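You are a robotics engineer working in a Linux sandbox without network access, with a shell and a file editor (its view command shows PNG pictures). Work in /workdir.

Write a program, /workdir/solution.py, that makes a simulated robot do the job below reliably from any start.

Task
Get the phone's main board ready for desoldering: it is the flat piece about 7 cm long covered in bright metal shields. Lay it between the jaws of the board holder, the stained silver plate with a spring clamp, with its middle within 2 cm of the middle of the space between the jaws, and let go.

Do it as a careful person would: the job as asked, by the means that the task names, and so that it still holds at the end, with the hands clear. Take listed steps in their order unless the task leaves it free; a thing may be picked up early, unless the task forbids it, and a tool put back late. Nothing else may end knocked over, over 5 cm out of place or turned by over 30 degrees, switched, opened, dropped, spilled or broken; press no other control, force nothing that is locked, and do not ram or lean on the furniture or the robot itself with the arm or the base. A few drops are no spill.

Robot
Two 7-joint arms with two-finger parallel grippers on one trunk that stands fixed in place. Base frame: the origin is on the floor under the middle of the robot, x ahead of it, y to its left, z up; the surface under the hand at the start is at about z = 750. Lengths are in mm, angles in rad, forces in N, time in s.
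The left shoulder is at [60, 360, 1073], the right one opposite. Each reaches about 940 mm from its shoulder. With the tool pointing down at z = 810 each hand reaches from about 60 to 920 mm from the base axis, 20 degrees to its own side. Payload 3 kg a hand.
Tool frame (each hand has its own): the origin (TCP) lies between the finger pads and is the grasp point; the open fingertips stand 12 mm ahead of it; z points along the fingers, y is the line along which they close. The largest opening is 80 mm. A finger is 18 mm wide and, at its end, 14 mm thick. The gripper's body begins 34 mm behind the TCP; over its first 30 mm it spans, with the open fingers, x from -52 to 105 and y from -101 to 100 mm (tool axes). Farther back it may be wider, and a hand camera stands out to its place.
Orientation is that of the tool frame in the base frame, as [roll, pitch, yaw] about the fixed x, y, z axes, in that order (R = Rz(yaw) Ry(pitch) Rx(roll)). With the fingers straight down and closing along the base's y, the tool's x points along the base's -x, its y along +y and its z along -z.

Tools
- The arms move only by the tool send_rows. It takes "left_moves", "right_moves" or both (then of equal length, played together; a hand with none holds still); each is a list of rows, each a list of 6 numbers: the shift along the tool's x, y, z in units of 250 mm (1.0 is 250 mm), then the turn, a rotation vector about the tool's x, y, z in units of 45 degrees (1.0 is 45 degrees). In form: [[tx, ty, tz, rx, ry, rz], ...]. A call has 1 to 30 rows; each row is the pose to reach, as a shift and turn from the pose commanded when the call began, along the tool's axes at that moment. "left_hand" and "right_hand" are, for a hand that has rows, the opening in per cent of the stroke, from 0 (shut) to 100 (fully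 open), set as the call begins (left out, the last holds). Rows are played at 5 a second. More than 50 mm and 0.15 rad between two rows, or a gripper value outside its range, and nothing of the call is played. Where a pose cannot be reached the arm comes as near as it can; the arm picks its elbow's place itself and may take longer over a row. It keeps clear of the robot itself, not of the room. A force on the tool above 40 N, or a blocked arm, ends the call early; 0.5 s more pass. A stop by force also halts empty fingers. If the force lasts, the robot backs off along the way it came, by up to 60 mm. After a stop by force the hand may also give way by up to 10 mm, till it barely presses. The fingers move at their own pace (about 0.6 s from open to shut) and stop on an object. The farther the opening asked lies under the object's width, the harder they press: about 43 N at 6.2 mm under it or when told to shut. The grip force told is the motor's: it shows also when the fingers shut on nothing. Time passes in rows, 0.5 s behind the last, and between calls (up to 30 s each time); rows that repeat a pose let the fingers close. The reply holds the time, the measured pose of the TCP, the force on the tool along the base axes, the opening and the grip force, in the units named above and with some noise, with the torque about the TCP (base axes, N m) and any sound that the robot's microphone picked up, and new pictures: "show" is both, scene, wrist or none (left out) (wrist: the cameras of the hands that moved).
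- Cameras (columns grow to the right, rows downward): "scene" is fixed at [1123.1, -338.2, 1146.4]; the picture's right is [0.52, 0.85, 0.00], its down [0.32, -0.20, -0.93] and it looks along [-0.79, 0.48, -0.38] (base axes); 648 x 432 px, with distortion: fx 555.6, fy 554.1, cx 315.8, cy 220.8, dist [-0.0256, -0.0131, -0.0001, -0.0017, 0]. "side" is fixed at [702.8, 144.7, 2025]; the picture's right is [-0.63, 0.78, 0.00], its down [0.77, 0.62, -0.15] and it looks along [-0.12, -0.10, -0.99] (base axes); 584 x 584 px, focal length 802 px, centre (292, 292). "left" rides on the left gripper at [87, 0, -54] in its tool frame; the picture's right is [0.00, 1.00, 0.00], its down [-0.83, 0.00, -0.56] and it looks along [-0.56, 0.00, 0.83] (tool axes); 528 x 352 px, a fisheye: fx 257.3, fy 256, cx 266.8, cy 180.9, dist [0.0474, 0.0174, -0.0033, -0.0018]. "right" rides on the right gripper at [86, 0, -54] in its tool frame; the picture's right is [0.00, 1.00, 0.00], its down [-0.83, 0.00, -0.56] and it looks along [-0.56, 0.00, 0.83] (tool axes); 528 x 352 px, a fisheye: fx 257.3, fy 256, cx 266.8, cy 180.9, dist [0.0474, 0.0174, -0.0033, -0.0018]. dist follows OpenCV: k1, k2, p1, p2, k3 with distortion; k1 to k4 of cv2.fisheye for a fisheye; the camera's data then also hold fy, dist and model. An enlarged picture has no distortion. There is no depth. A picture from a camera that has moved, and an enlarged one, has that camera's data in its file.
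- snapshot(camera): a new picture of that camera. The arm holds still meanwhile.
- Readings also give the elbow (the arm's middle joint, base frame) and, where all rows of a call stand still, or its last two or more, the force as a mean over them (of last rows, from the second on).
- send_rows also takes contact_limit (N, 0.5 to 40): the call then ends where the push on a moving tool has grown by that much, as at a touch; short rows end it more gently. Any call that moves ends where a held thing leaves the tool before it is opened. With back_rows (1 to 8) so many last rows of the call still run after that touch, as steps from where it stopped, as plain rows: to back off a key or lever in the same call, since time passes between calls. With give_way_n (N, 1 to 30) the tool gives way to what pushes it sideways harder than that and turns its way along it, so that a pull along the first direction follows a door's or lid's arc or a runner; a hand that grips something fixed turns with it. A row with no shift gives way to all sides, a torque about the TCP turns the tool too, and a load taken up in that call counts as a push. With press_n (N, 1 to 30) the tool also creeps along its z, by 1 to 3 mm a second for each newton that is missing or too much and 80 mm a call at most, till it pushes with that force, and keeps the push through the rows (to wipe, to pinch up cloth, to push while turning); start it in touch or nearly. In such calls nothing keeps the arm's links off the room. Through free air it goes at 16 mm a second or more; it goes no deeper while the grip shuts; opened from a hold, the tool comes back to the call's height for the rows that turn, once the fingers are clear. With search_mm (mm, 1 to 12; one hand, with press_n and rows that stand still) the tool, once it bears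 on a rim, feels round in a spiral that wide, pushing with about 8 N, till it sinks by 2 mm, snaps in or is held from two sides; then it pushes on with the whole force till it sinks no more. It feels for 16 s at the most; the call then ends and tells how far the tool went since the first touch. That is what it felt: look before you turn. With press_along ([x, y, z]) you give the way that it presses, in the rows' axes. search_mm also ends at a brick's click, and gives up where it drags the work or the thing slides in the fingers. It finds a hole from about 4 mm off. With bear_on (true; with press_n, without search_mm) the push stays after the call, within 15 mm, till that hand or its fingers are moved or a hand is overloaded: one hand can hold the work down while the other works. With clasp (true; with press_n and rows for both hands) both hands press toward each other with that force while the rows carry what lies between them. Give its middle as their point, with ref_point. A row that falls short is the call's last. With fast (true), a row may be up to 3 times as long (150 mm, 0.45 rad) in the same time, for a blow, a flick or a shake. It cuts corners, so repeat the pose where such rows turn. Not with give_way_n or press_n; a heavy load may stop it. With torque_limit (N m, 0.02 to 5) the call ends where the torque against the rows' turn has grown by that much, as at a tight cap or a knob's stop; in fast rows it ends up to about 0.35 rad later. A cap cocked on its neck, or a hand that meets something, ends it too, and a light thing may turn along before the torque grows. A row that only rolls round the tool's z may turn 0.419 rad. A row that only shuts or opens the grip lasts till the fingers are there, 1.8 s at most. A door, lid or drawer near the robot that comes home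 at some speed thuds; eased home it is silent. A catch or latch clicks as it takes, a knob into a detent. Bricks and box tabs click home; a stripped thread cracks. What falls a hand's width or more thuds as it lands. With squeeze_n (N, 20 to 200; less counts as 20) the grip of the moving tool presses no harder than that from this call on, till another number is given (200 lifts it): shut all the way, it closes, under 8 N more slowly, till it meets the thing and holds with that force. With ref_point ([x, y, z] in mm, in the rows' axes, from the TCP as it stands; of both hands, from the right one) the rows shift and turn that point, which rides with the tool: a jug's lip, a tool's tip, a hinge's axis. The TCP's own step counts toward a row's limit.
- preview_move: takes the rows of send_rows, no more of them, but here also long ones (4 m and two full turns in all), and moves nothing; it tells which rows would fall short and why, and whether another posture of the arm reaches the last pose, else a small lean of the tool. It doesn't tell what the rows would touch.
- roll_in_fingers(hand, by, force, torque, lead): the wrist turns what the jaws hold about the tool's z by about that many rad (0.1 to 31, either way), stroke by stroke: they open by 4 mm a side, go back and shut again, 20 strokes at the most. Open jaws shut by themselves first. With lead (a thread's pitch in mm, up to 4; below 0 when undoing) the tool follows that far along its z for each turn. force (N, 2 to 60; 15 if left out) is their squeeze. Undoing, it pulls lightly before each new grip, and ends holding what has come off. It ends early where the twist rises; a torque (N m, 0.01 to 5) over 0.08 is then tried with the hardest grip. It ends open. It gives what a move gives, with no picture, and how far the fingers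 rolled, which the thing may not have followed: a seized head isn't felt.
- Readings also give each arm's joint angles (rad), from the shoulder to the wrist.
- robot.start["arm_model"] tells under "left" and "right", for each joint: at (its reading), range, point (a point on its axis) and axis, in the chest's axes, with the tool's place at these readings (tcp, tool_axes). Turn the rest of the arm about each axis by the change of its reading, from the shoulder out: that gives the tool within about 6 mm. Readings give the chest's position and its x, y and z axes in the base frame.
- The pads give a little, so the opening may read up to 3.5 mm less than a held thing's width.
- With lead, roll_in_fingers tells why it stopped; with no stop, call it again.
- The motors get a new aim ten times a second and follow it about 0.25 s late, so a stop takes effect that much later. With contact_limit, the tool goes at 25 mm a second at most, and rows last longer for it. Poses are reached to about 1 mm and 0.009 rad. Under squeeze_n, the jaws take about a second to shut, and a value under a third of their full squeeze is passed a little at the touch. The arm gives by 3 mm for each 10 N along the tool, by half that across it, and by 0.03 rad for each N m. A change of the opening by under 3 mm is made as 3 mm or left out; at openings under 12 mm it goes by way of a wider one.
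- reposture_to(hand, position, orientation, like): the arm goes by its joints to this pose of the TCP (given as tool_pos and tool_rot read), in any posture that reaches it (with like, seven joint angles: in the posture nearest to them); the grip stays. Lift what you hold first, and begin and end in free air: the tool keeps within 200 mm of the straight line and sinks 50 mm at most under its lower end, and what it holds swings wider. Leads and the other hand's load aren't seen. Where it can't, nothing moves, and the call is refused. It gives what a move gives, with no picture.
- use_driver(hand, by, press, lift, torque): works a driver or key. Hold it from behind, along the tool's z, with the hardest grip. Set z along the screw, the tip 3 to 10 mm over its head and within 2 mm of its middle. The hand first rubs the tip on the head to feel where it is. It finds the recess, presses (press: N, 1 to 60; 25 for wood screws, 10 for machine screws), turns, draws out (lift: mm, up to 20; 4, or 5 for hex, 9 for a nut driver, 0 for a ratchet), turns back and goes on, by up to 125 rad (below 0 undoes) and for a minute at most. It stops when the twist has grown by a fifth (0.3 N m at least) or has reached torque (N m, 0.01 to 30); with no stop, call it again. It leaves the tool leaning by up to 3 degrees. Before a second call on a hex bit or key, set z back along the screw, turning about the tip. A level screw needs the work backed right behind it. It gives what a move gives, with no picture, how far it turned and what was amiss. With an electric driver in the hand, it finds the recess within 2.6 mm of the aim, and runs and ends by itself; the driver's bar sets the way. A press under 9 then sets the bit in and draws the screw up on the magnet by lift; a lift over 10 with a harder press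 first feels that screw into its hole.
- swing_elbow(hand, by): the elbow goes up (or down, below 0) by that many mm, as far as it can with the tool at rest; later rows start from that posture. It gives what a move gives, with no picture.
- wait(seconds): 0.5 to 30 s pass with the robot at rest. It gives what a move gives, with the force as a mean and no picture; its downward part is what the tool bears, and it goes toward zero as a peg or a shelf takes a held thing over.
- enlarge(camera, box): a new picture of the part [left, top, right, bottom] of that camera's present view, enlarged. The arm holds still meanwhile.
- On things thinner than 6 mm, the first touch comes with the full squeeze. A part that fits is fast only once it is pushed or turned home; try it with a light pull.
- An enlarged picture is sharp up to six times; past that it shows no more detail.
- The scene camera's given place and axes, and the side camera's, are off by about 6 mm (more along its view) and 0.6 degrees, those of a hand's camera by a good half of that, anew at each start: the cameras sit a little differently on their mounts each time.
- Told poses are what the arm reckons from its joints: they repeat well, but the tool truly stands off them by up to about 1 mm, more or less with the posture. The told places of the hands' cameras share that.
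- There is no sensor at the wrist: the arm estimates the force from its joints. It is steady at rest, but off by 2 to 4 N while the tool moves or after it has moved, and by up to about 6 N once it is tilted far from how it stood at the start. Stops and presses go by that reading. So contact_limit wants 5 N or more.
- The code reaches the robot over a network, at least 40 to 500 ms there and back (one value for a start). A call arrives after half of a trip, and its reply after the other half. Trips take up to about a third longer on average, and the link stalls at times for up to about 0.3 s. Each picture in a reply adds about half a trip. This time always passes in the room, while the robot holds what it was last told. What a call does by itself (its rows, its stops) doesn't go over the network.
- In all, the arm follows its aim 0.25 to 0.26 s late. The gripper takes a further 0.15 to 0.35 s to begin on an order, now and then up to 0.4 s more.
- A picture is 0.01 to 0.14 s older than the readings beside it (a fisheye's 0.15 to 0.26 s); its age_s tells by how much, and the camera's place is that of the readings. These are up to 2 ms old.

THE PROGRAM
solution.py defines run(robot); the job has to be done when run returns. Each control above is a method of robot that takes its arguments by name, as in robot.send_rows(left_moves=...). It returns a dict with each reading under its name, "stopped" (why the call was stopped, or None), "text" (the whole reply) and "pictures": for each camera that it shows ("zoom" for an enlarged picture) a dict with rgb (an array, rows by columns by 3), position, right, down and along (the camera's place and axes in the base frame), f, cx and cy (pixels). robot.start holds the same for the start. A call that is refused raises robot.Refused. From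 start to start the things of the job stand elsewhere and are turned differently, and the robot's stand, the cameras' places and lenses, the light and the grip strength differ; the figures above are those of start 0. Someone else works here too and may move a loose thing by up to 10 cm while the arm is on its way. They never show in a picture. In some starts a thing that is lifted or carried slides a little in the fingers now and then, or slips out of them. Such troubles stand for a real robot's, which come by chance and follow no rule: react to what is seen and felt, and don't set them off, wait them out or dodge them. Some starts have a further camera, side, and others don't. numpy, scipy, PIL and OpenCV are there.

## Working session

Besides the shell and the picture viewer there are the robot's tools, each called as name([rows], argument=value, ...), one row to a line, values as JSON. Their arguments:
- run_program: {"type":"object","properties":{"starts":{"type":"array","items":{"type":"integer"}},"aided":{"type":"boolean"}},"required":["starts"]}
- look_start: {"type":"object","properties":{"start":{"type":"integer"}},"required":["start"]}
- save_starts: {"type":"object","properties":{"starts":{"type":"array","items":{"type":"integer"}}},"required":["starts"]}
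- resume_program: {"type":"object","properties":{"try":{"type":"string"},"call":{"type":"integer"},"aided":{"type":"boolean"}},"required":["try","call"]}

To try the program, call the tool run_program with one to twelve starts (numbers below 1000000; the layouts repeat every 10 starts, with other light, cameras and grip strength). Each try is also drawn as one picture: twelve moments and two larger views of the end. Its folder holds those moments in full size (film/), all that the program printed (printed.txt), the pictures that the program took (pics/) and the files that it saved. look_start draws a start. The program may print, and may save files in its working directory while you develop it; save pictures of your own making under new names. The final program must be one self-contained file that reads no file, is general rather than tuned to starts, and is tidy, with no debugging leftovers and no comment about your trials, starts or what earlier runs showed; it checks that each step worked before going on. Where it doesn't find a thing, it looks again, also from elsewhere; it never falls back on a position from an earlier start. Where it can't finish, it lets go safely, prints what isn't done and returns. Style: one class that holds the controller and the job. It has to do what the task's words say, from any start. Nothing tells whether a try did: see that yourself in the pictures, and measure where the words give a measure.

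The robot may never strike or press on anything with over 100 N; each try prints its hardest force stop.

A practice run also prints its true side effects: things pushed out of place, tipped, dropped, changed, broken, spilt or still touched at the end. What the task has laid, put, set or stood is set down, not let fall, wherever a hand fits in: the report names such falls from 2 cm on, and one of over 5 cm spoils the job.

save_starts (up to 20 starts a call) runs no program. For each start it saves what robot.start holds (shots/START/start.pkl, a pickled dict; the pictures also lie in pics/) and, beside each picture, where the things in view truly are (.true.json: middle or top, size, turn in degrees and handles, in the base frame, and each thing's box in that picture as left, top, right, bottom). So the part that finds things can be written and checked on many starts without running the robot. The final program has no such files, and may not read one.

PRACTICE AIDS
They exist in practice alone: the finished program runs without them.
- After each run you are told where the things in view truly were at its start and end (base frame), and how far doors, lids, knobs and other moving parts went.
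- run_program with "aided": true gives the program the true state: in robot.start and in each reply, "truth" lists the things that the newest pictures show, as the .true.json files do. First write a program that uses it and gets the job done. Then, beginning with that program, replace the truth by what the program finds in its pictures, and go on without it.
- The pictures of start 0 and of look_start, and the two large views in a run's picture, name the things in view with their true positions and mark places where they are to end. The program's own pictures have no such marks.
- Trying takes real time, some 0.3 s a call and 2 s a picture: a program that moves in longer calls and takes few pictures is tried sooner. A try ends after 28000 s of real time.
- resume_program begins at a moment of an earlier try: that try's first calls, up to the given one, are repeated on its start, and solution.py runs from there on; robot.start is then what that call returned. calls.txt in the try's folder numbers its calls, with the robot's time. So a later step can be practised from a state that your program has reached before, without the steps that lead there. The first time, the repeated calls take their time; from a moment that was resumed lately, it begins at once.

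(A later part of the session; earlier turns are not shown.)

View /workdir/view/m_side.png

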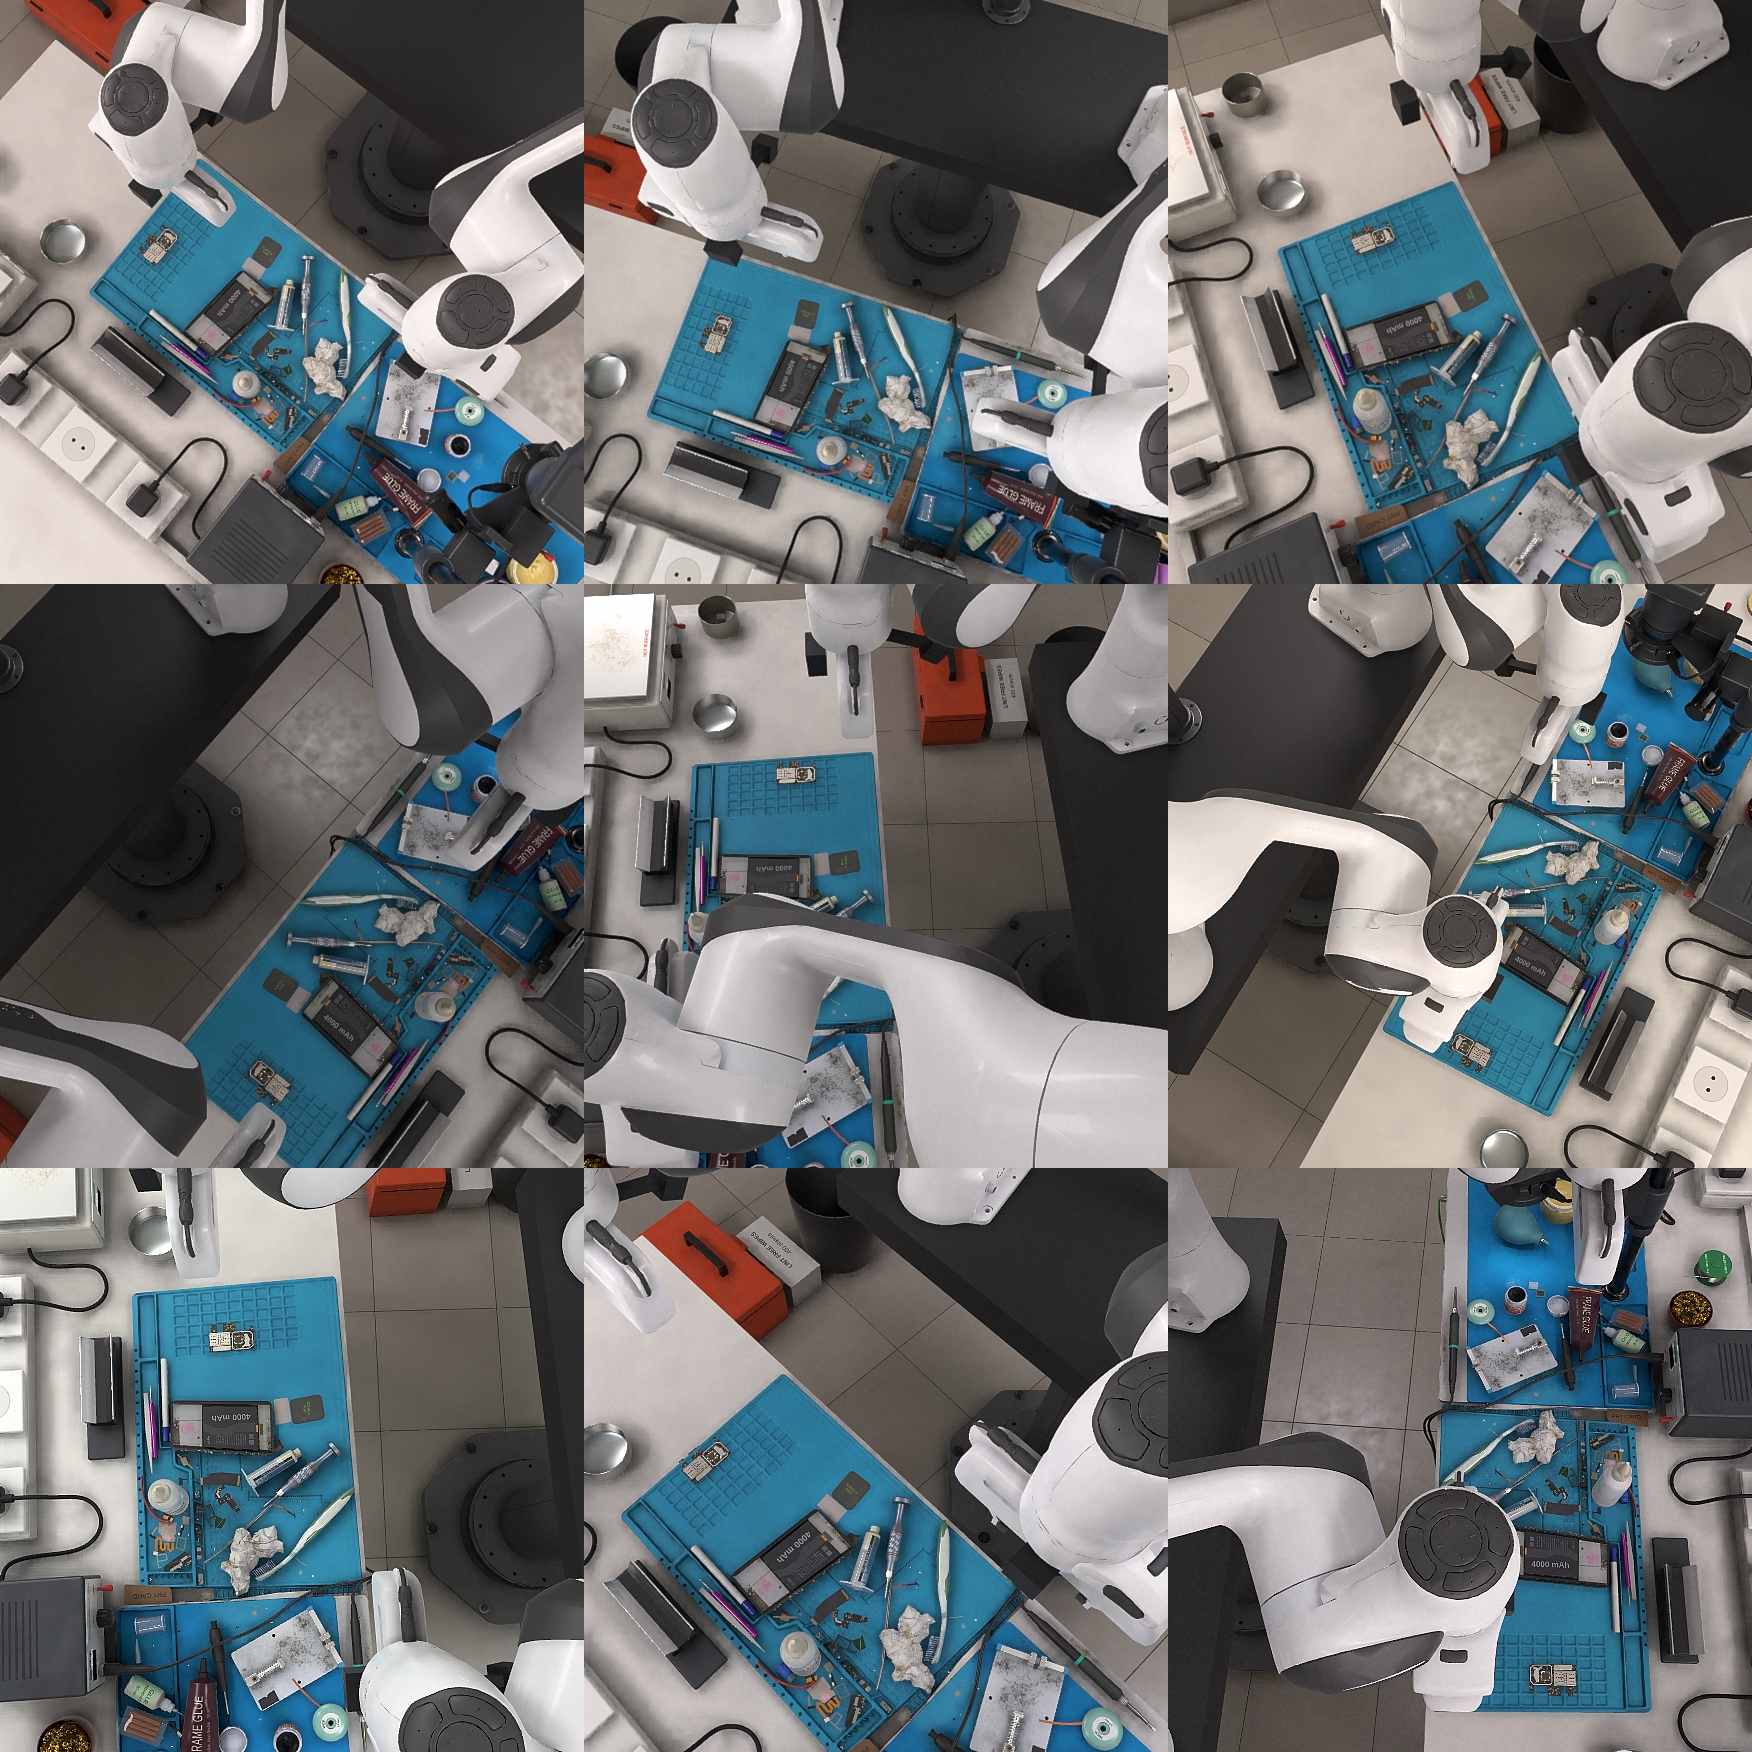

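View /workdir/view/m_scene.png

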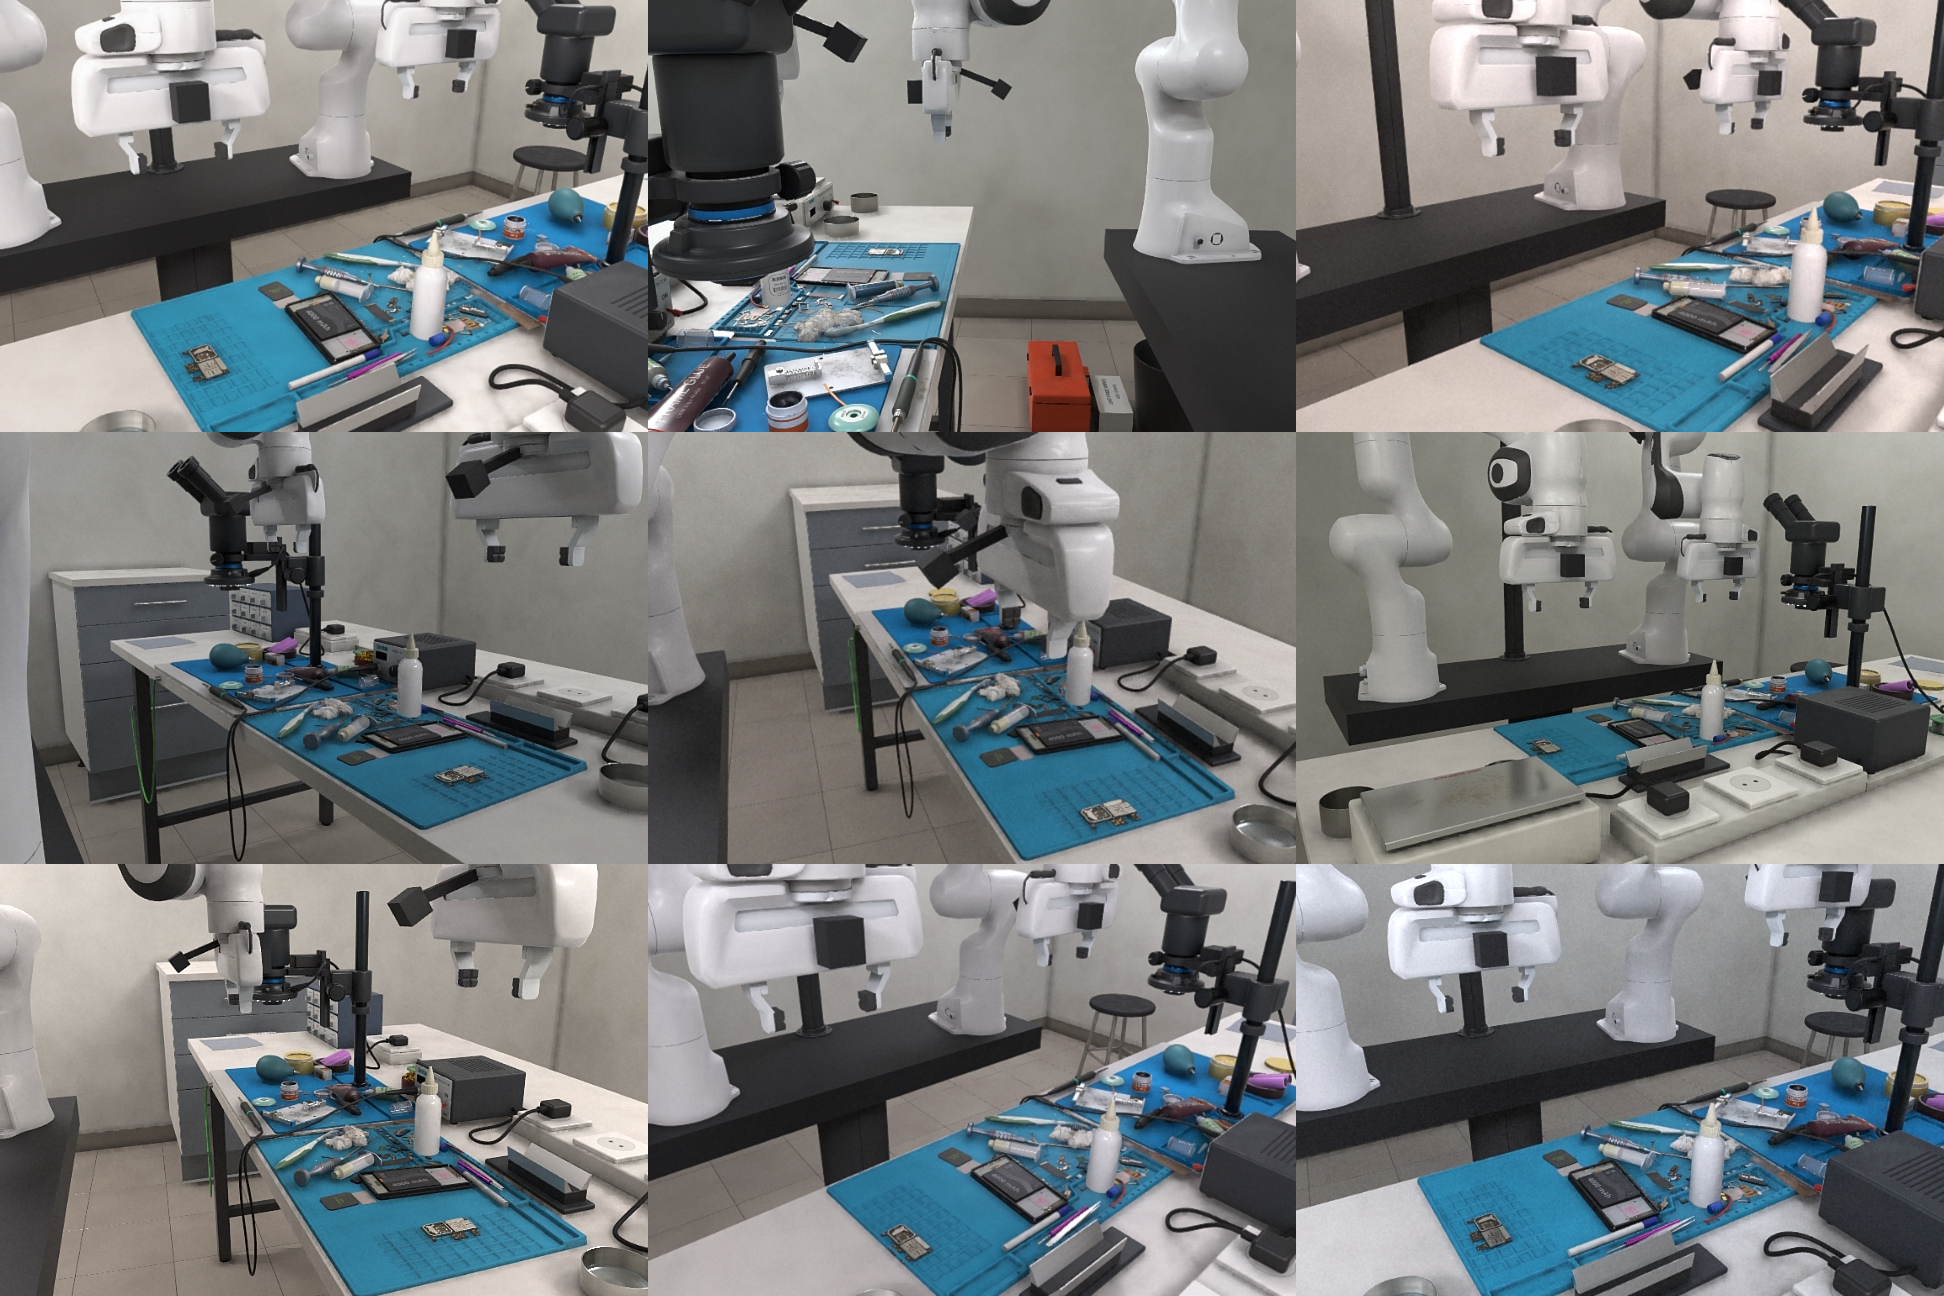

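View /workdir/view/m_left.png

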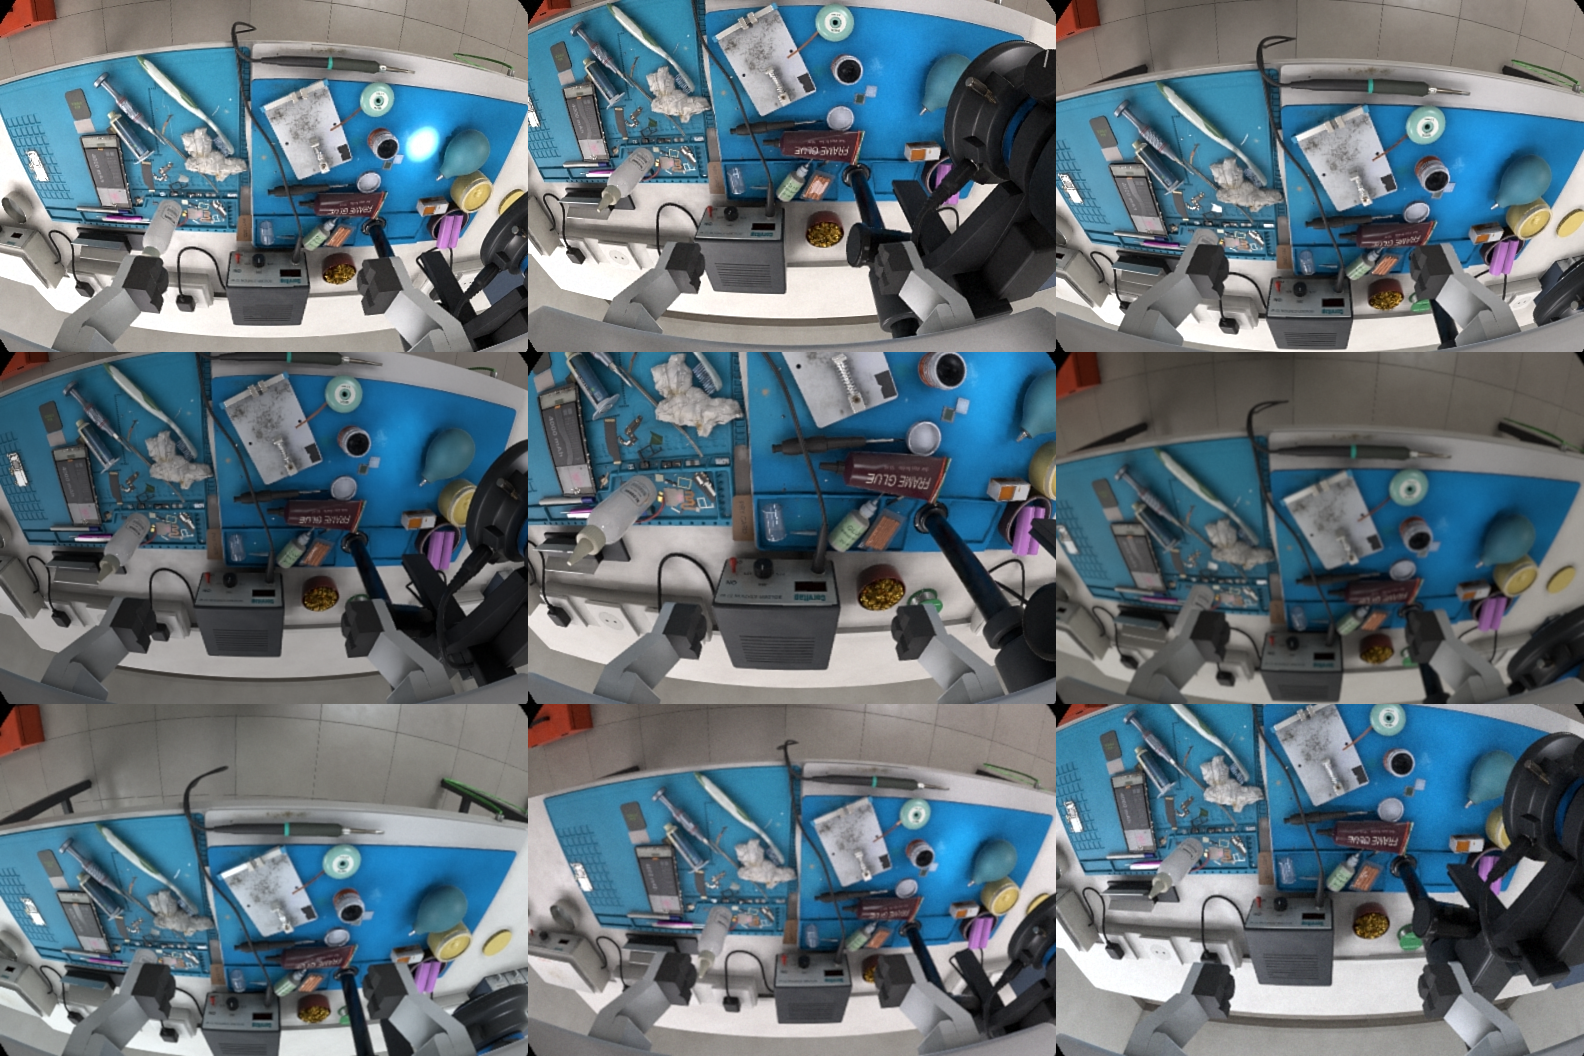

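```bash
cd /workdir; cat > lib.py <<'EOF'
import numpy as np, cv2, pickle
from scipy.spatial.transform import Rotation as Rot

def down(yaw, tilt=0.0):
    """Tool pointing down; yaw 0 is the start orientation."""
    return Rot.from_euler('z', yaw).as_matrix() @ np.diag([-1., 1., -1.]) @ Rot.from_euler('y', tilt).as_matrix()

class Ctl:
    def __init__(s, robot):
        s.r = robot; s.last = robot.start
        s.cmd = {h: s.pose(h) for h in ('left', 'right')}
    def pose(s, h):
        return np.array(s.last[h+'_tool_pos'], float), Rot.from_euler('xyz', s.last[h+'_tool_rot']).as_matrix()
    def rows(s, h, p, R, step=40, astep=0.12):
        p0, R0 = s.cmd[h]
        d = R0.T @ (np.array(p, float) - p0); rv = Rot.from_matrix(R0.T @ R).as_rotvec()
        n = int(max(1, np.ceil(np.linalg.norm(d)/step), np.ceil(np.linalg.norm(rv)/astep)))
        return [list(np.r_[d/250, rv/(np.pi/4)]*(i+1)/n) for i in range(n)]
    def move(s, h, p, R=None, step=40, hold=1, **kw):
        if R is None: R = s.cmd[h][1]
        rows = s.rows(h, p, R, step)
        rows += [rows[-1]]*hold
        s.last = s.r.send_rows(**{h+'_moves': rows[:30]}, **kw)
        s.cmd[h] = (np.array(p, float), R) if not s.last['stopped'] else s.pose(h)
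        print('move', h, np.round(p,1), '->', s.last[h+'_tool_pos'], s.last[h+'_tool_rot'], 'F', s.last[h+'_wrist_force'], 'w', s.last[h+'_grip_width'], s.last['stopped'])
        return s.last
def truth(rep, name):
    t = rep['truth']
    if isinstance(t, dict): t = t.get('things', t)
    for x in t:
        if x['name'] == name: return x
EOF
cat > body.py <<'EOF'
def run(robot):
    c = Ctl(robot)
    print(robot.start['truth'])
    b = np.array(truth(robot.start, 'phone main board')['centre'])
    g = np.array(truth(robot.start, 'holder jaws')['top'])
    # left: look at the holder
    r = c.move('left', g + [-20, -20, 120], down(0), show='wrist')
    print(r['text'])
    r = c.move('left', g + [10, -20, 70], down(0), show='wrist')
    z = robot.enlarge(camera='left', box=[160, 40, 420, 240]); print(z['text']); print({k:v for k,v in z['pictures']['zoom'].items() if k!='rgb'}, z['pictures']['zoom']['rgb'].shape)
    r = c.move('left', g + [-60, -40, 60], down(0), show='wrist')
    z = robot.enlarge(camera='left', box=[200, 130, 420, 300])
    r = c.move('left', g + [-60, -40, 200], down(0))
    r = c.move('left', [300, 300, 1000], down(0))
    r = c.move('right', b + [0, 0, 60], down(0), show='wrist')
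    z = robot.enlarge(camera='right', box=[190, 70, 350, 230])
    r = c.move('right', b + [0, 0, 200], down(0))
    for yaw in (26, 116, -64, -154):
        for dx in ([0,0,10], [0,0,60],[0,0,150],[30,30,10]):
            rows = c.rows('right', g + dx, down(np.radians(yaw)), 200, 0.6)
            try: print(yaw, dx, robot.preview_move(right_moves=rows)['text'])
            except robot.Refused as e: print('refused', e)
EOF
cat lib.py body.py > solution.py
```

```text
(no output)
```

run_program(starts=[0], aided=true)

```text
start 0: the program ran to its end; ended at 22 s after 26 calls; force stops 0; side effects: none; picture: runs/002_start0/film.png
truly, at the start (base frame, mm): phone main board middle [612.0, -195.0, 754.0], turned -90.0 degrees; holder jaws top [543.0, 265.0, 772.0], turned -64.0 degrees; ring light thumbscrew middle [538.0, 407.0, 971.0], turned to -0.0 degrees (shut 0.0, open 360.0); zoom knob middle [522.0, 427.0, 997.0], turned to 0.0 degrees (shut 0.0, open 270.0); focus knob middle [661.0, 374.0, 965.0], turned to -0.2 degrees (shut -300.0, open 300.0); microscope head middle [562.0, 450.0, 1048.0], slid to -0.0 (shut -20.0, open 20.0); holder jaw middle [569.0, 278.0, 771.0], slid to -3.0 (shut -3.0, open 8.0); board holder middle [560.0, 273.0, 769.0], turned -64.0 degrees; plastic pry pick middle [545.0, -50.0, 753.0], turned -90.0 degrees; stencil case middle [512.0, -50.0, 754.0], turned -90.0 degrees; soldering iron middle [471.0, 305.0, 764.0], turned 180.0 degrees; copper wick end middle [550.0, 306.0, 765.0], turned to 0.0 degrees (shut -60.0, open 60.0); copper wick middle middle [540.0, 319.0, 764.0], turned to 0.2 degrees (shut -60.0, open 60.0); phone battery middle [617.0, -30.0, 760.0], turned -91.0 degrees; toothbrush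 middle [525.0, 117.0, 758.0], turned 129.0 degrees; copper wick root middle [528.0, 331.0, 763.0], turned to 2.2 degrees (shut -60.0, open 60.0)
truly, at the end (base frame, mm): phone main board middle [612.0, -195.0, 754.0], turned -90.0 degrees; holder jaws top [543.0, 265.0, 772.0], turned -64.0 degrees; marker pen middle [703.0, -78.0, 757.0], turned -1.0 degrees; steel dipping dish middle [705.0, -310.0, 764.0], turned -90.0 degrees; phone battery middle [617.0, -30.0, 760.0], turned -91.0 degrees; opened phone middle [629.0, -32.0, 757.0], turned -91.0 degrees; zoom knob middle [522.0, 427.0, 997.0], turned to 0.0 degrees (shut 0.0, open 270.0); plastic pry pick middle [545.0, -50.0, 753.0], turned -90.0 degrees; ring light thumbscrew middle [538.0, 407.0, 971.0], turned to -0.0 degrees (shut 0.0, open 360.0); stencil case middle [512.0, -50.0, 754.0], turned -90.0 degrees; marker pen cap middle [703.0, -28.0, 757.0], turned -1.0 degrees; iron stand middle [785.0, -85.0, 772.0], turned -90.0 degrees; purple screwdriver middle [721.0, -47.0, 757.0], turned 2.0 degrees; tweezers arm middle [727.0, -39.0, 757.0], turned to -0.0 degrees (shut 0.0, open 3.0); tweezers middle [727.0, -32.0, 754.0], turned -177.0 degrees; earpiece speaker middle [554.0, -2.0, 754.0], turned -89.0 degrees
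truly, parts that move: ring light thumbscrew turns from 0 (shut) to 360 (open) degrees: -0 at the start, -0 to -0 on the way, -0 at the end; zoom knob turns from 0 (shut) to 270 (open) degrees: 0 at the start, 0 to 0 on the way, 0 at the end; focus knob turns from -300 (shut) to 300 (open) degrees: -0.2 at the start, -0.2 to -0.2 on the way, -0.2 at the end; microscope head slides from -20 (shut) to 20 (open) mm: -0 at the start, -0 to -0 on the way, -0 at the end; holder jaw slides from -3 (shut) to 8 (open) mm: -3 at the start, -3 to -3 on the way, -3 at the end; copper wick end turns from -60 (shut) to 60 (open) degrees: 0 at the start, 0 to 0 on the way, 0 at the end; copper wick middle turns from -60 (shut) to 60 (open) degrees: 0.2 at the start, 0.2 to 0.2 on the way, 0.2 at the end; copper wick root turns from -60 (shut) to 60 (open) degrees: 2.2 at the start, 2.2 to 2.2 on the way, 2.2 at the end
 842.] -> [552.8, 245.3, 841.7] [3.141, 0.0, 3.141] F [-0.8, 0.3, 0.5] w 80.0 None
1.69 times; it has an f, cx and cy of its own
{'position': array([465.8, 245.4, 895.2]), 'right': array([ 1.2e-03,  1.0e+00, -4.0e-04]), 'down': array([ 8.259e-01, -8.000e-04,  5.638e-01]), 'along': array([ 0.5638, -0.0009, -0.8259]), 'f': 435.8, 'cx': 208.8, 'cy': 354.3, 'age_s': 0.246} (528, 528, 3)
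move left [483. 225. 832.] -> [482.6, 224.5, 832.0] [3.141, 0.002, 3.141] F [0.5, -0.1, 0.4] w 80.0 None
move left [483. 225. 972.] -> [483.3, 225.1, 971.8] [3.141, 0.0, 3.141] F [0.0, -0.6, -1.5] w 80.0 None
move left [ 300  300 1000] -> [299.7, 299.6, 999.6] [3.141, 0.0, 3.141] F [-0.6, -1.3, -0.7] w 80.0 None
move right [ 612. -195.  814.] -> [612.1, -195.3, 814.0] [-3.141, -0.002, -3.142] F [-0.5, 0.3, -0.4] w 80.0 None
move right [ 612. -195.  954.] -> [611.7, -194.9, 954.0] [-3.141, 0.0, -3.142] F [-0.6, 0.3, -0.3] w 80.0 None
26 [0, 0, 10] every row is in reach
26 [0, 0, 60] every row is in reach
26 [0, 0, 150] every row is in reach
26 [30, 30, 10] right hand would fall short: row 3 (row 3: the arm is stretched; short by 41.0 mm and 0.035 rad; no clear posture reaches the last pose from here)
116 [0, 0, 10] every row is in reach
116 [0, 0, 60] every row is in reach
116 [0, 0, 150] every row is in reach
116 [30, 30, 10] right hand would fall short: row 4 (row 4: the arm is stretched; short by 40.0 mm and 0.157 rad; no clear posture reaches the last pose from here)
-64 [0, 0, 10] every row is in reach
-64 [0, 0, 60] every row is in reach
-64 [0, 0, 150] every row is in reach
-64 [30, 30, 10] right hand would fall short: row 3 (row 3: the arm is stretched; short by 41.0 mm and 0.087 rad; no clear posture reaches the last pose from here)
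-154 [0, 0, 10] right hand would fall short: row 4, 5 (row 4: joint 7 at its end (1 is at the shoulder); short by 48.0 mm and 0.262 rad; another posture of the arm reaches the last pose)
-154 [0, 0, 60] right hand would fall short: row 4, 5 (row 4: joint 7 at its end (1 is at the shoulder); short by 46.0 mm and 0.262 rad; another posture of the arm reaches the last pose)
-154 [0, 0, 150] right hand would fall short: row 4, 5 (row 4: joint 7 at its end (1 is at the shoulder); short by 45.0 mm and 0.262 rad; another posture of the arm reaches the last pose)
-154 [30, 30, 10] right hand would fall short: row 4, 5 (row 4: joint 7 at its end (1 is at the shoulder); short by 59.0 mm and 0.297 rad; no clear posture reaches the last pose from here)
```

```bash
cd /workdir; ls runs/002_start0 runs/002_start0/pics; cat runs/002_start0/calls.txt | cut -c1-150 | head -12; tail -n +2 runs/002_start0/printed.txt | head -30
```

```text
runs/002_start0:
calls.txt
film
film.png
pics
printed.txt
solution.py

runs/002_start0/pics:
000_left.json
000_left.png
000_right.json
000_right.png
000_scene.json
000_scene.png
000_side.json
000_side.png
001_left.json
001_left.png
002_left.json
002_left.png
003_zoom.json
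003_zoom.png
004_left.json
004_left.png
006_zoom.json
006_zoom.png
010_right.json
010_right.png
011_zoom.json
011_zoom.png
1 1.7 s send_rows
2 3.4 s send_rows
3 3.9 s enlarge
4 5.6 s send_rows
5 6.2 s enlarge
6 8.2 s send_rows
7 11.1 s send_rows
8 13.2 s send_rows
9 13.8 s enlarge
10 15.9 s send_rows
11 16.2 s preview_move
12 16.6 s preview_move
move left [523. 245. 892.] -> [523.0, 244.9, 891.1] [3.141, 0.0, 3.141] F [-0.4, 0.8, 0.1] w 80.0 None
time: 1.7
left_tool_pos: [523.0, 244.9, 891.1]
left_tool_rot: [3.141, 0.0, 3.141]
left_wrist_force: [-0.4, 0.8, 0.1]
left_moment: [-0.16, 0.0, -0.06]
left_grip_width: 80.0
left_grasp_force: 0.1
left_joint angles: [0.18, 0.103, 0.063, 2.477, -0.012, 0.564, 0.251]
left_elbow: [171.0, 335.1, 1379.2]
right_tool_pos: [548.0, -175.1, 979.3]
right_tool_rot: [-3.141, 0.0, -3.142]
right_wrist_force: [0.0, 0.2, 0.2]
right_moment: [-0.02, 0.0, 0.0]
right_grip_width: 80.0
right_grasp_force: 0.1
right_joint angles: [0.276, 0.04, 0.086, 2.274, -0.005, 0.829, 0.367]
right_elbow: [149.2, -326.9, 1384.8]
left joints allow a turn about the tool's z of: [3.84, -1.745]
chest position: [0.0, -0.1, 1073.0]
chest axes: [[1.0, 0.0, 0.0], [0.0, 1.0, 0.0], [0.0, 0.0, 1.0]]
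move left [553. 245. 842.] -> [552.8, 245.3, 841.7] [3.141, 0.0, 3.141] F [-0.8, 0.3, 0.5] w 80.0 None
1.69 times; it has an f, cx and cy of its own
{'position': array([465.8, 245.4, 895.2]), 'right': array([ 1.2e-03,  1.0e+00, -4.0e-04]), 'down': array([ 8.259e-01, -8.000e-04,  5.638e-01]), 'along': array([ 0.5638, -0.0009, -0.8259]), 'f': 435.8, 'cx': 208.8, 'cy': 354.3, 'age_s': 0.246} (528, 528, 3)
move left [483. 225. 832.] -> [482.6, 224.5, 832.0] [3.141, 0.002, 3.141] F [0.5, -0.1, 0.4] w 80.0 None
move left [483. 225. 972.] -> [483.3, 225.1, 971.8] [3.141, 0.0, 3.141] F [0.0, -0.6, -1.5] w 80.0 None
move left [ 300  300 1000] -> [299.7, 299.6, 999.6] [3.141, 0.0, 3.141] F [-0.6, -1.3, -0.7] w 80.0 None
move right [ 612. -195.  814.] -> [612.1, -195.3, 814.0] [-3.141, -0.002, -3.142] F [-0.5, 0.3, -0.4] w 80.0 None
move right [ 612. -195.  954.] -> [611.7, -194.9, 954.0] [-3.141, 0.0, -3.142] F [-0.6, 0.3, -0.3] w 80.0 None
26 [0, 0, 10] every row is in reach
```

View /workdir/runs/002_start0/pics/003_zoom.png

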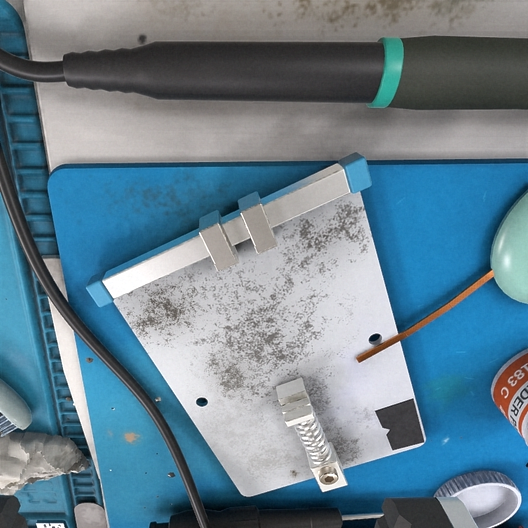

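View /workdir/runs/002_start0/pics/006_zoom.png

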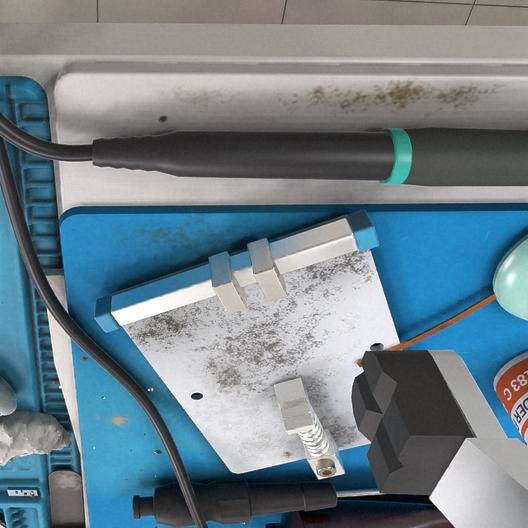

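View /workdir/runs/002_start0/pics/011_zoom.png

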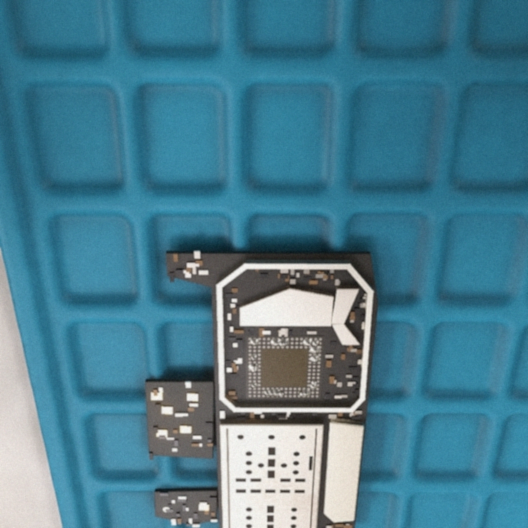

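View /workdir/runs/002_start0/pics/010_right.png

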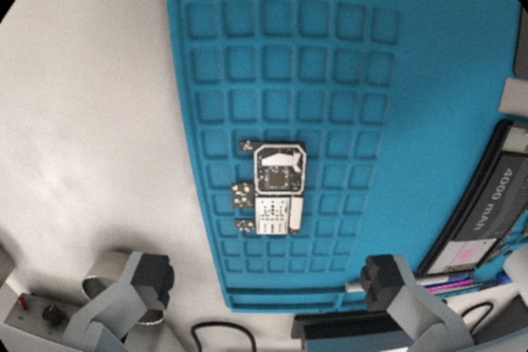

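```bash
cd /workdir; cat >> lib.py <<'EOF'

def project(pic, P):
    """Pixel (u, v) of base-frame points P (..., 3)."""
    d = np.asarray(P, float) - np.asarray(pic['position'])
    x, y, z = d @ np.asarray(pic['right']), d @ np.asarray(pic['down']), d @ np.asarray(pic['along'])
    k = pic.get('dist')
    if pic.get('model') == 'fisheye':
        r = np.hypot(x, y) + 1e-9
        t = np.arctan2(r, z); t2 = t*t
        s = t*(1 + t2*(k[0] + t2*(k[1] + t2*(k[2] + t2*k[3]))))/r
        a, b = x*s, y*s
    else:
        z = np.maximum(z, 1e-3)
        a, b = x/z, y/z
        if k is not None:
            r2 = np.minimum(a*a + b*b, 1.5); g = 1 + r2*(k[0] + r2*(k[1] + r2*k[4]))
            a, b = a*g + 2*k[2]*a*b + k[3]*(r2 + 2*a*a), b*g + k[2]*(r2 + 2*b*b) + 2*k[3]*a*b
    return np.stack([pic['cx'] + pic['f']*a, pic['cy'] + pic.get('fy', pic['f'])*b], -1)

def ortho(pic, c, yaw, z, w, h, res):
    """Top view: columns along direction yaw, rows along direction yaw-90deg."""
    ex = np.array([np.cos(yaw), np.sin(yaw), 0]); ey = np.array([np.sin(yaw), -np.cos(yaw), 0])
    nw, nh = int(round(w/res)), int(round(h/res))
    u = (np.arange(nw) - (nw-1)/2)*res; v = (np.arange(nh) - (nh-1)/2)*res
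    P = np.array([c[0], c[1], z]) + u[None,:,None]*ex + v[:,None,None]*ey
    uv = project(pic, P).astype(np.float32)
    return cv2.remap(pic['rgb'], uv[...,0], uv[...,1], cv2.INTER_LINEAR)

def look_at(cam_pos, target, yaw):
    """Tool pose whose hand camera stands at cam_pos; tool z chosen so that it looks at the target."""
    a = np.array(target, float) - cam_pos; a /= np.linalg.norm(a)
    r = np.array([-np.sin(yaw), np.cos(yaw), 0]); r -= a*(r@a); r /= np.linalg.norm(r)
    d = np.cross(a, r)
    C = np.stack([r, d, a], 1)
    T = np.array([[0,1,0],[-.826,0,-.563],[-.563,0,.826]]).T
    R = Rot.from_matrix(C @ T.T).as_matrix()
    return cam_pos - R @ np.array([87,0,-54.]), R
EOF
cat > tools.py <<'EOF'
import json, numpy as np, cv2
from PIL import Image
def load(path):
    d = json.load(open(path[:-4]+'.json'))
    for k in ('position','right','down','along','dist'):
        if k in d: d[k] = np.array(d[k], float)
    d['rgb'] = np.array(Image.open(path).convert('RGB'))
    return d
def save(im, name): Image.fromarray(im).save('/workdir/view/'+name)
def grid(ims, n):
    h = max(i.shape[0] for i in ims); w = max(i.shape[1] for i in ims)
    M = np.zeros((h*((len(ims)+n-1)//n), w*n, 3), np.uint8)
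    for k, im in enumerate(ims):
        if im.ndim == 2: im = np.dstack([im]*3)
        M[k//n*h:k//n*h+im.shape[0], k%n*w:k%n*w+im.shape[1]] = im
    return M
EOF
cat > body.py <<'EOF'
def zoom_on(robot, c, h, P, rad):
    pic = c.last['pictures'][h]
    uv = project(pic, P); d = np.linalg.norm(P - pic['position'])
    r = rad/d*257
    box = [max(0,uv[0]-r), max(0,uv[1]-r), min(528,uv[0]+r), min(352,uv[1]+r)]
    return robot.enlarge(camera=h, box=[int(b) for b in box])
def run(robot):
    c = Ctl(robot)
    b = np.array(truth(robot.start, 'phone main board')['centre'])
    g = np.array(truth(robot.start, 'holder jaws')['top'])
    c.move('left', [300, 300, 1000], down(0))
    for dx in ([0,0,30], [70,0,45], [-40,0,40]):
        c.move('right', b + dx, down(0), show='wrist'); zoom_on(robot, c, 'right', b, 45)
    for yaw in (90, -80):
        c.move('right', b + [0,0,80], down(np.radians(yaw/2)))
        c.move('right', b + [0,0,25], down(np.radians(yaw)), show='wrist'); zoom_on(robot, c, 'right', b, 45)
        c.move('right', b + [0,0,80], down(0))
    c.move('right', [480, -150, 950], down(0))
    c.move('right', g + [-30, -40, 150], down(np.radians(26)))
    c.move('right', g + [0, 0, 45], down(np.radians(26)), show='wrist'); zoom_on(robot, c, 'right', g, 60)
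    c.move('right', g + [0, 0, 70], down(np.radians(70)), show='wrist'); zoom_on(robot, c, 'right', g, 60)
    c.move('right', g + [0, 0, 35], down(np.radians(116)), show='wrist'); zoom_on(robot, c, 'right', g, 60)
    c.move('right', g + [30, -60, 45], down(np.radians(116)), show='wrist'); zoom_on(robot, c, 'right', g, 60)
    for tilt in (-0.4, -0.75):
        c.move('right', g + [10, -20, 45], down(np.radians(116), -tilt), show='wrist'); zoom_on(robot, c, 'right', g, 50)
EOF
python -c "
from lib import *
print(down(0,0.5)@np.array([87,0,-54]), down(0,0.5)[:,2])"
cat lib.py body.py > solution.py
```

```text
[-50.4607038   0.         89.0994802] [-0.47942554  0.         -0.87758256]
```

```bash
cd /workdir; sed -i 's/for tilt in (-0.4, -0.75):/for tilt in (0.35, 0.55):/; s/g + \[10, -20, 45\], down/g + [10, -20, 52], down/' body.py; cat lib.py body.py > solution.py
```

```text
(no output)
```

run_program(starts=[1], aided=true)

```text
start 1: the program ran to its end; ended at 37 s after 29 calls; force stops 2, the hardest at 40 N; side effects: scope head is still touched; picture: runs/003_start1/film.png
truly, at the start (base frame, mm): phone main board middle [588.0, -278.0, 754.0], turned -90.0 degrees; holder jaws top [543.0, 165.0, 772.0], turned -64.0 degrees; focus knob middle [661.0, 274.0, 965.0], turned to -0.2 degrees (shut -300.0, open 300.0); ring light thumbscrew middle [538.0, 307.0, 971.0], turned to -0.0 degrees (shut 0.0, open 360.0); zoom knob middle [522.0, 327.0, 997.0], turned to 0.0 degrees (shut 0.0, open 270.0); microscope head middle [562.0, 350.0, 1048.0], slid to -0.0 (shut -20.0, open 20.0); ring light switch middle [630.0, 388.0, 1023.0], turned to 44.0 degrees (shut 0.0, open 44.0); stencil case middle [512.0, -150.0, 754.0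], turned -90.0 degrees; plastic pry pick middle [545.0, -150.0, 753.0], turned -90.0 degrees; flux syringe cap middle [529.0, -90.0, 762.0], turned 118.0 degrees; holder jaw middle [569.0, 178.0, 771.0], slid to -3.0 (shut -3.0, open 8.0); glue tube cap middle [666.0, 176.0, 776.0], turned 174.0 degrees; earpiece speaker middle [554.0, -102.0, 754.0], turned -89.0 degrees; grey screwdriver middle [528.0, -57.0, 761.0], turned 125.0 degrees; glue tube middle [672.0, 235.0, 772.0], turned 174.0 degrees; black screwdriver middle [644.0, 184.0, 768.0], turned -174.0 degrees
truly, at the end (base frame, mm): phone main board middle [588.0, -278.0, 754.0], turned -90.0 degrees; holder jaws top [543.0, 165.0, 772.0], turned -64.0 degrees; ring light thumbscrew middle [538.0, 307.0, 970.0], turned to -0.0 degrees (shut 0.0, open 360.0); zoom knob middle [522.0, 327.0, 996.0], turned to 0.0 degrees (shut 0.0, open 270.0); focus knob middle [661.0, 274.0, 965.0], turned to -18.4 degrees (shut -300.0, open 300.0); microscope head middle [562.0, 350.0, 1047.0], slid to -1.2 (shut -20.0, open 20.0); board holder middle [560.0, 173.0, 769.0], turned -64.0 degrees; holder jaw middle [569.0, 178.0, 771.0], slid to -3.0 (shut -3.0, open 8.0); soldering iron middle [471.0, 205.0, 764.0], turned 180.0 degrees; ring light switch middle [630.0, 388.0, 1021.0], turned to 43.9 degrees (shut 0.0, open 44.0); solder offcut middle [534.0, 54.0, 753.0], turned -90.0 degrees; copper wick end middle [550.0, 206.0, 765.0], turned to 0.0 degrees (shut -60.0, open 60.0); copper wick middle middle [540.0, 219.0, 764.0], turned to 0.2 degrees (shut -60.0, open 60.0); toothbrush middle [525.0, 17.0, 758.0], turned 129.0 degrees; copper wick root middle [528.0, 231.0, 763.0], turned to 2.2 degrees (shut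 -60.0, open 60.0); crumpled tissue middle [600.0, 40.0, 760.0]
truly, parts that move: focus knob turns from -300 (shut) to 300 (open) degrees: -0.2 at the start, -18.4 to -0.2 on the way, -18.4 at the end; ring light thumbscrew turns from 0 (shut) to 360 (open) degrees: -0 at the start, -0 to -0 on the way, -0 at the end; zoom knob turns from 0 (shut) to 270 (open) degrees: 0 at the start, 0 to 0 on the way, 0 at the end; microscope head slides from -20 (shut) to 20 (open) mm: -0 at the start, -1.2 to -0 on the way, -1.2 at the end; ring light switch turns from 0 (shut) to 44 (open) degrees: 44 at the start, 43.9 to 44 on the way, 43.9 at the end; holder jaw slides from -3 (shut) to 8 (open) mm: -3 at the start, -3 to -3 on the way, -3 at the end; copper wick end turns from -60 (shut) to 60 (open) degrees: 0 at the start, 0 to 0 on the way, 0 at the end; copper wick middle turns from -60 (shut) to 60 (open) degrees: 0.2 at the start, 0.2 to 0.2 on the way, 0.2 at the end
move left [ 300  300 1000] -> [556.3, 211.5, 1025.7] [3.122, 0.004, 3.124] F [-2.0, -4.2, 0.4] w 80.0 stopped in row 3 (left hand): the force on the tool passed its limit at 40 N (the readings are from after the stop); the commanded pose is now the measured one
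move right [ 588. -278.  784.] -> [587.4, -278.6, 783.5] [3.142, 0.0, -3.142] F [0.2, 1.3, 1.1] w 80.0 None
move right [ 658. -278.  799.] -> [657.5, -278.1, 798.4] [3.142, 0.0, -3.142] F [-2.0, 1.9, -0.7] w 80.0 None
move right [ 548. -278.  794.] -> [548.0, -277.8, 793.0] [3.142, 0.002, -3.142] F [-1.0, 1.8, -1.1] w 80.0 None
move right [ 588. -278.  834.] -> [588.2, -278.1, 833.8] [-3.14, -0.003, -2.356] F [-1.7, 2.2, -2.2] w 80.0 None
move right [ 588. -278.  779.] -> [587.9, -277.6, 778.4] [-3.138, -0.004, -1.572] F [-0.8, 1.9, 1.0] w 80.0 None
move right [ 588. -278.  834.] -> [588.0, -278.2, 833.6] [-3.138, 0.002, -3.14] F [0.8, 1.9, -1.6] w 80.0 None
move right [ 588. -278.  834.] -> [588.2, -278.3, 833.3] [3.14, 0.0, 2.443] F [-2.3, 2.2, 1.2] w 80.0 None
move right [ 588. -278.  779.] -> [587.5, -277.8, 778.5] [-3.138, -0.002, 1.745] F [-0.3, 1.7, -0.3] w 80.0 None
move right [ 588. -278.  834.] -> [587.6, -278.5, 833.7] [-3.138, 0.002, -3.142] F [-1.1, 0.5, -1.1] w 80.0 None
move right [ 480 -150  950] -> [479.4, -150.3, 949.7] [-3.138, 0.002, 3.14] F [0.1, 2.1, 0.9] w 80.0 None
move right [513. 125. 922.] -> [507.1, 77.3, 926.9] [3.142, -0.002, -2.768] F [0.1, 1.4, 0.2] w 80.0 None
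move right [543. 165. 817.] -> [507.1, 77.0, 926.8] [3.142, -0.002, -2.77] F [0.2, 1.5, 0.1] w 80.0 None
move right [543. 165. 842.] -> [507.1, 77.0, 951.5] [-3.14, 0.0, -2.0] F [-0.4, 1.0, -0.3] w 80.0 None
move right [543. 165. 807.] -> [510.2, 74.6, 931.2] [-3.136, 0.031, -1.47] F [-1.8, 1.2, -1.3] w 80.0 stopped in row 7 (right hand): the force on the tool passed its limit at 40 N (the readings are from after the stop); the commanded pose is now the measured one
move right [573. 105. 817.] -> [512.9, 75.4, 927.0] [-3.131, 0.038, -1.456] F [-2.4, -3.4, 2.5] w 80.0 None
move right [553. 145. 824.] -> [507.0, 119.4, 933.9] [-3.138, 0.383, -1.456] F [-0.2, 0.0, -3.3] w 80.0 None
move right [553. 145. 824.] -> [507.3, 119.6, 934.4] [-3.133, 0.572, -1.454] F [-0.9, 0.3, 0.4] w 80.0 None
```

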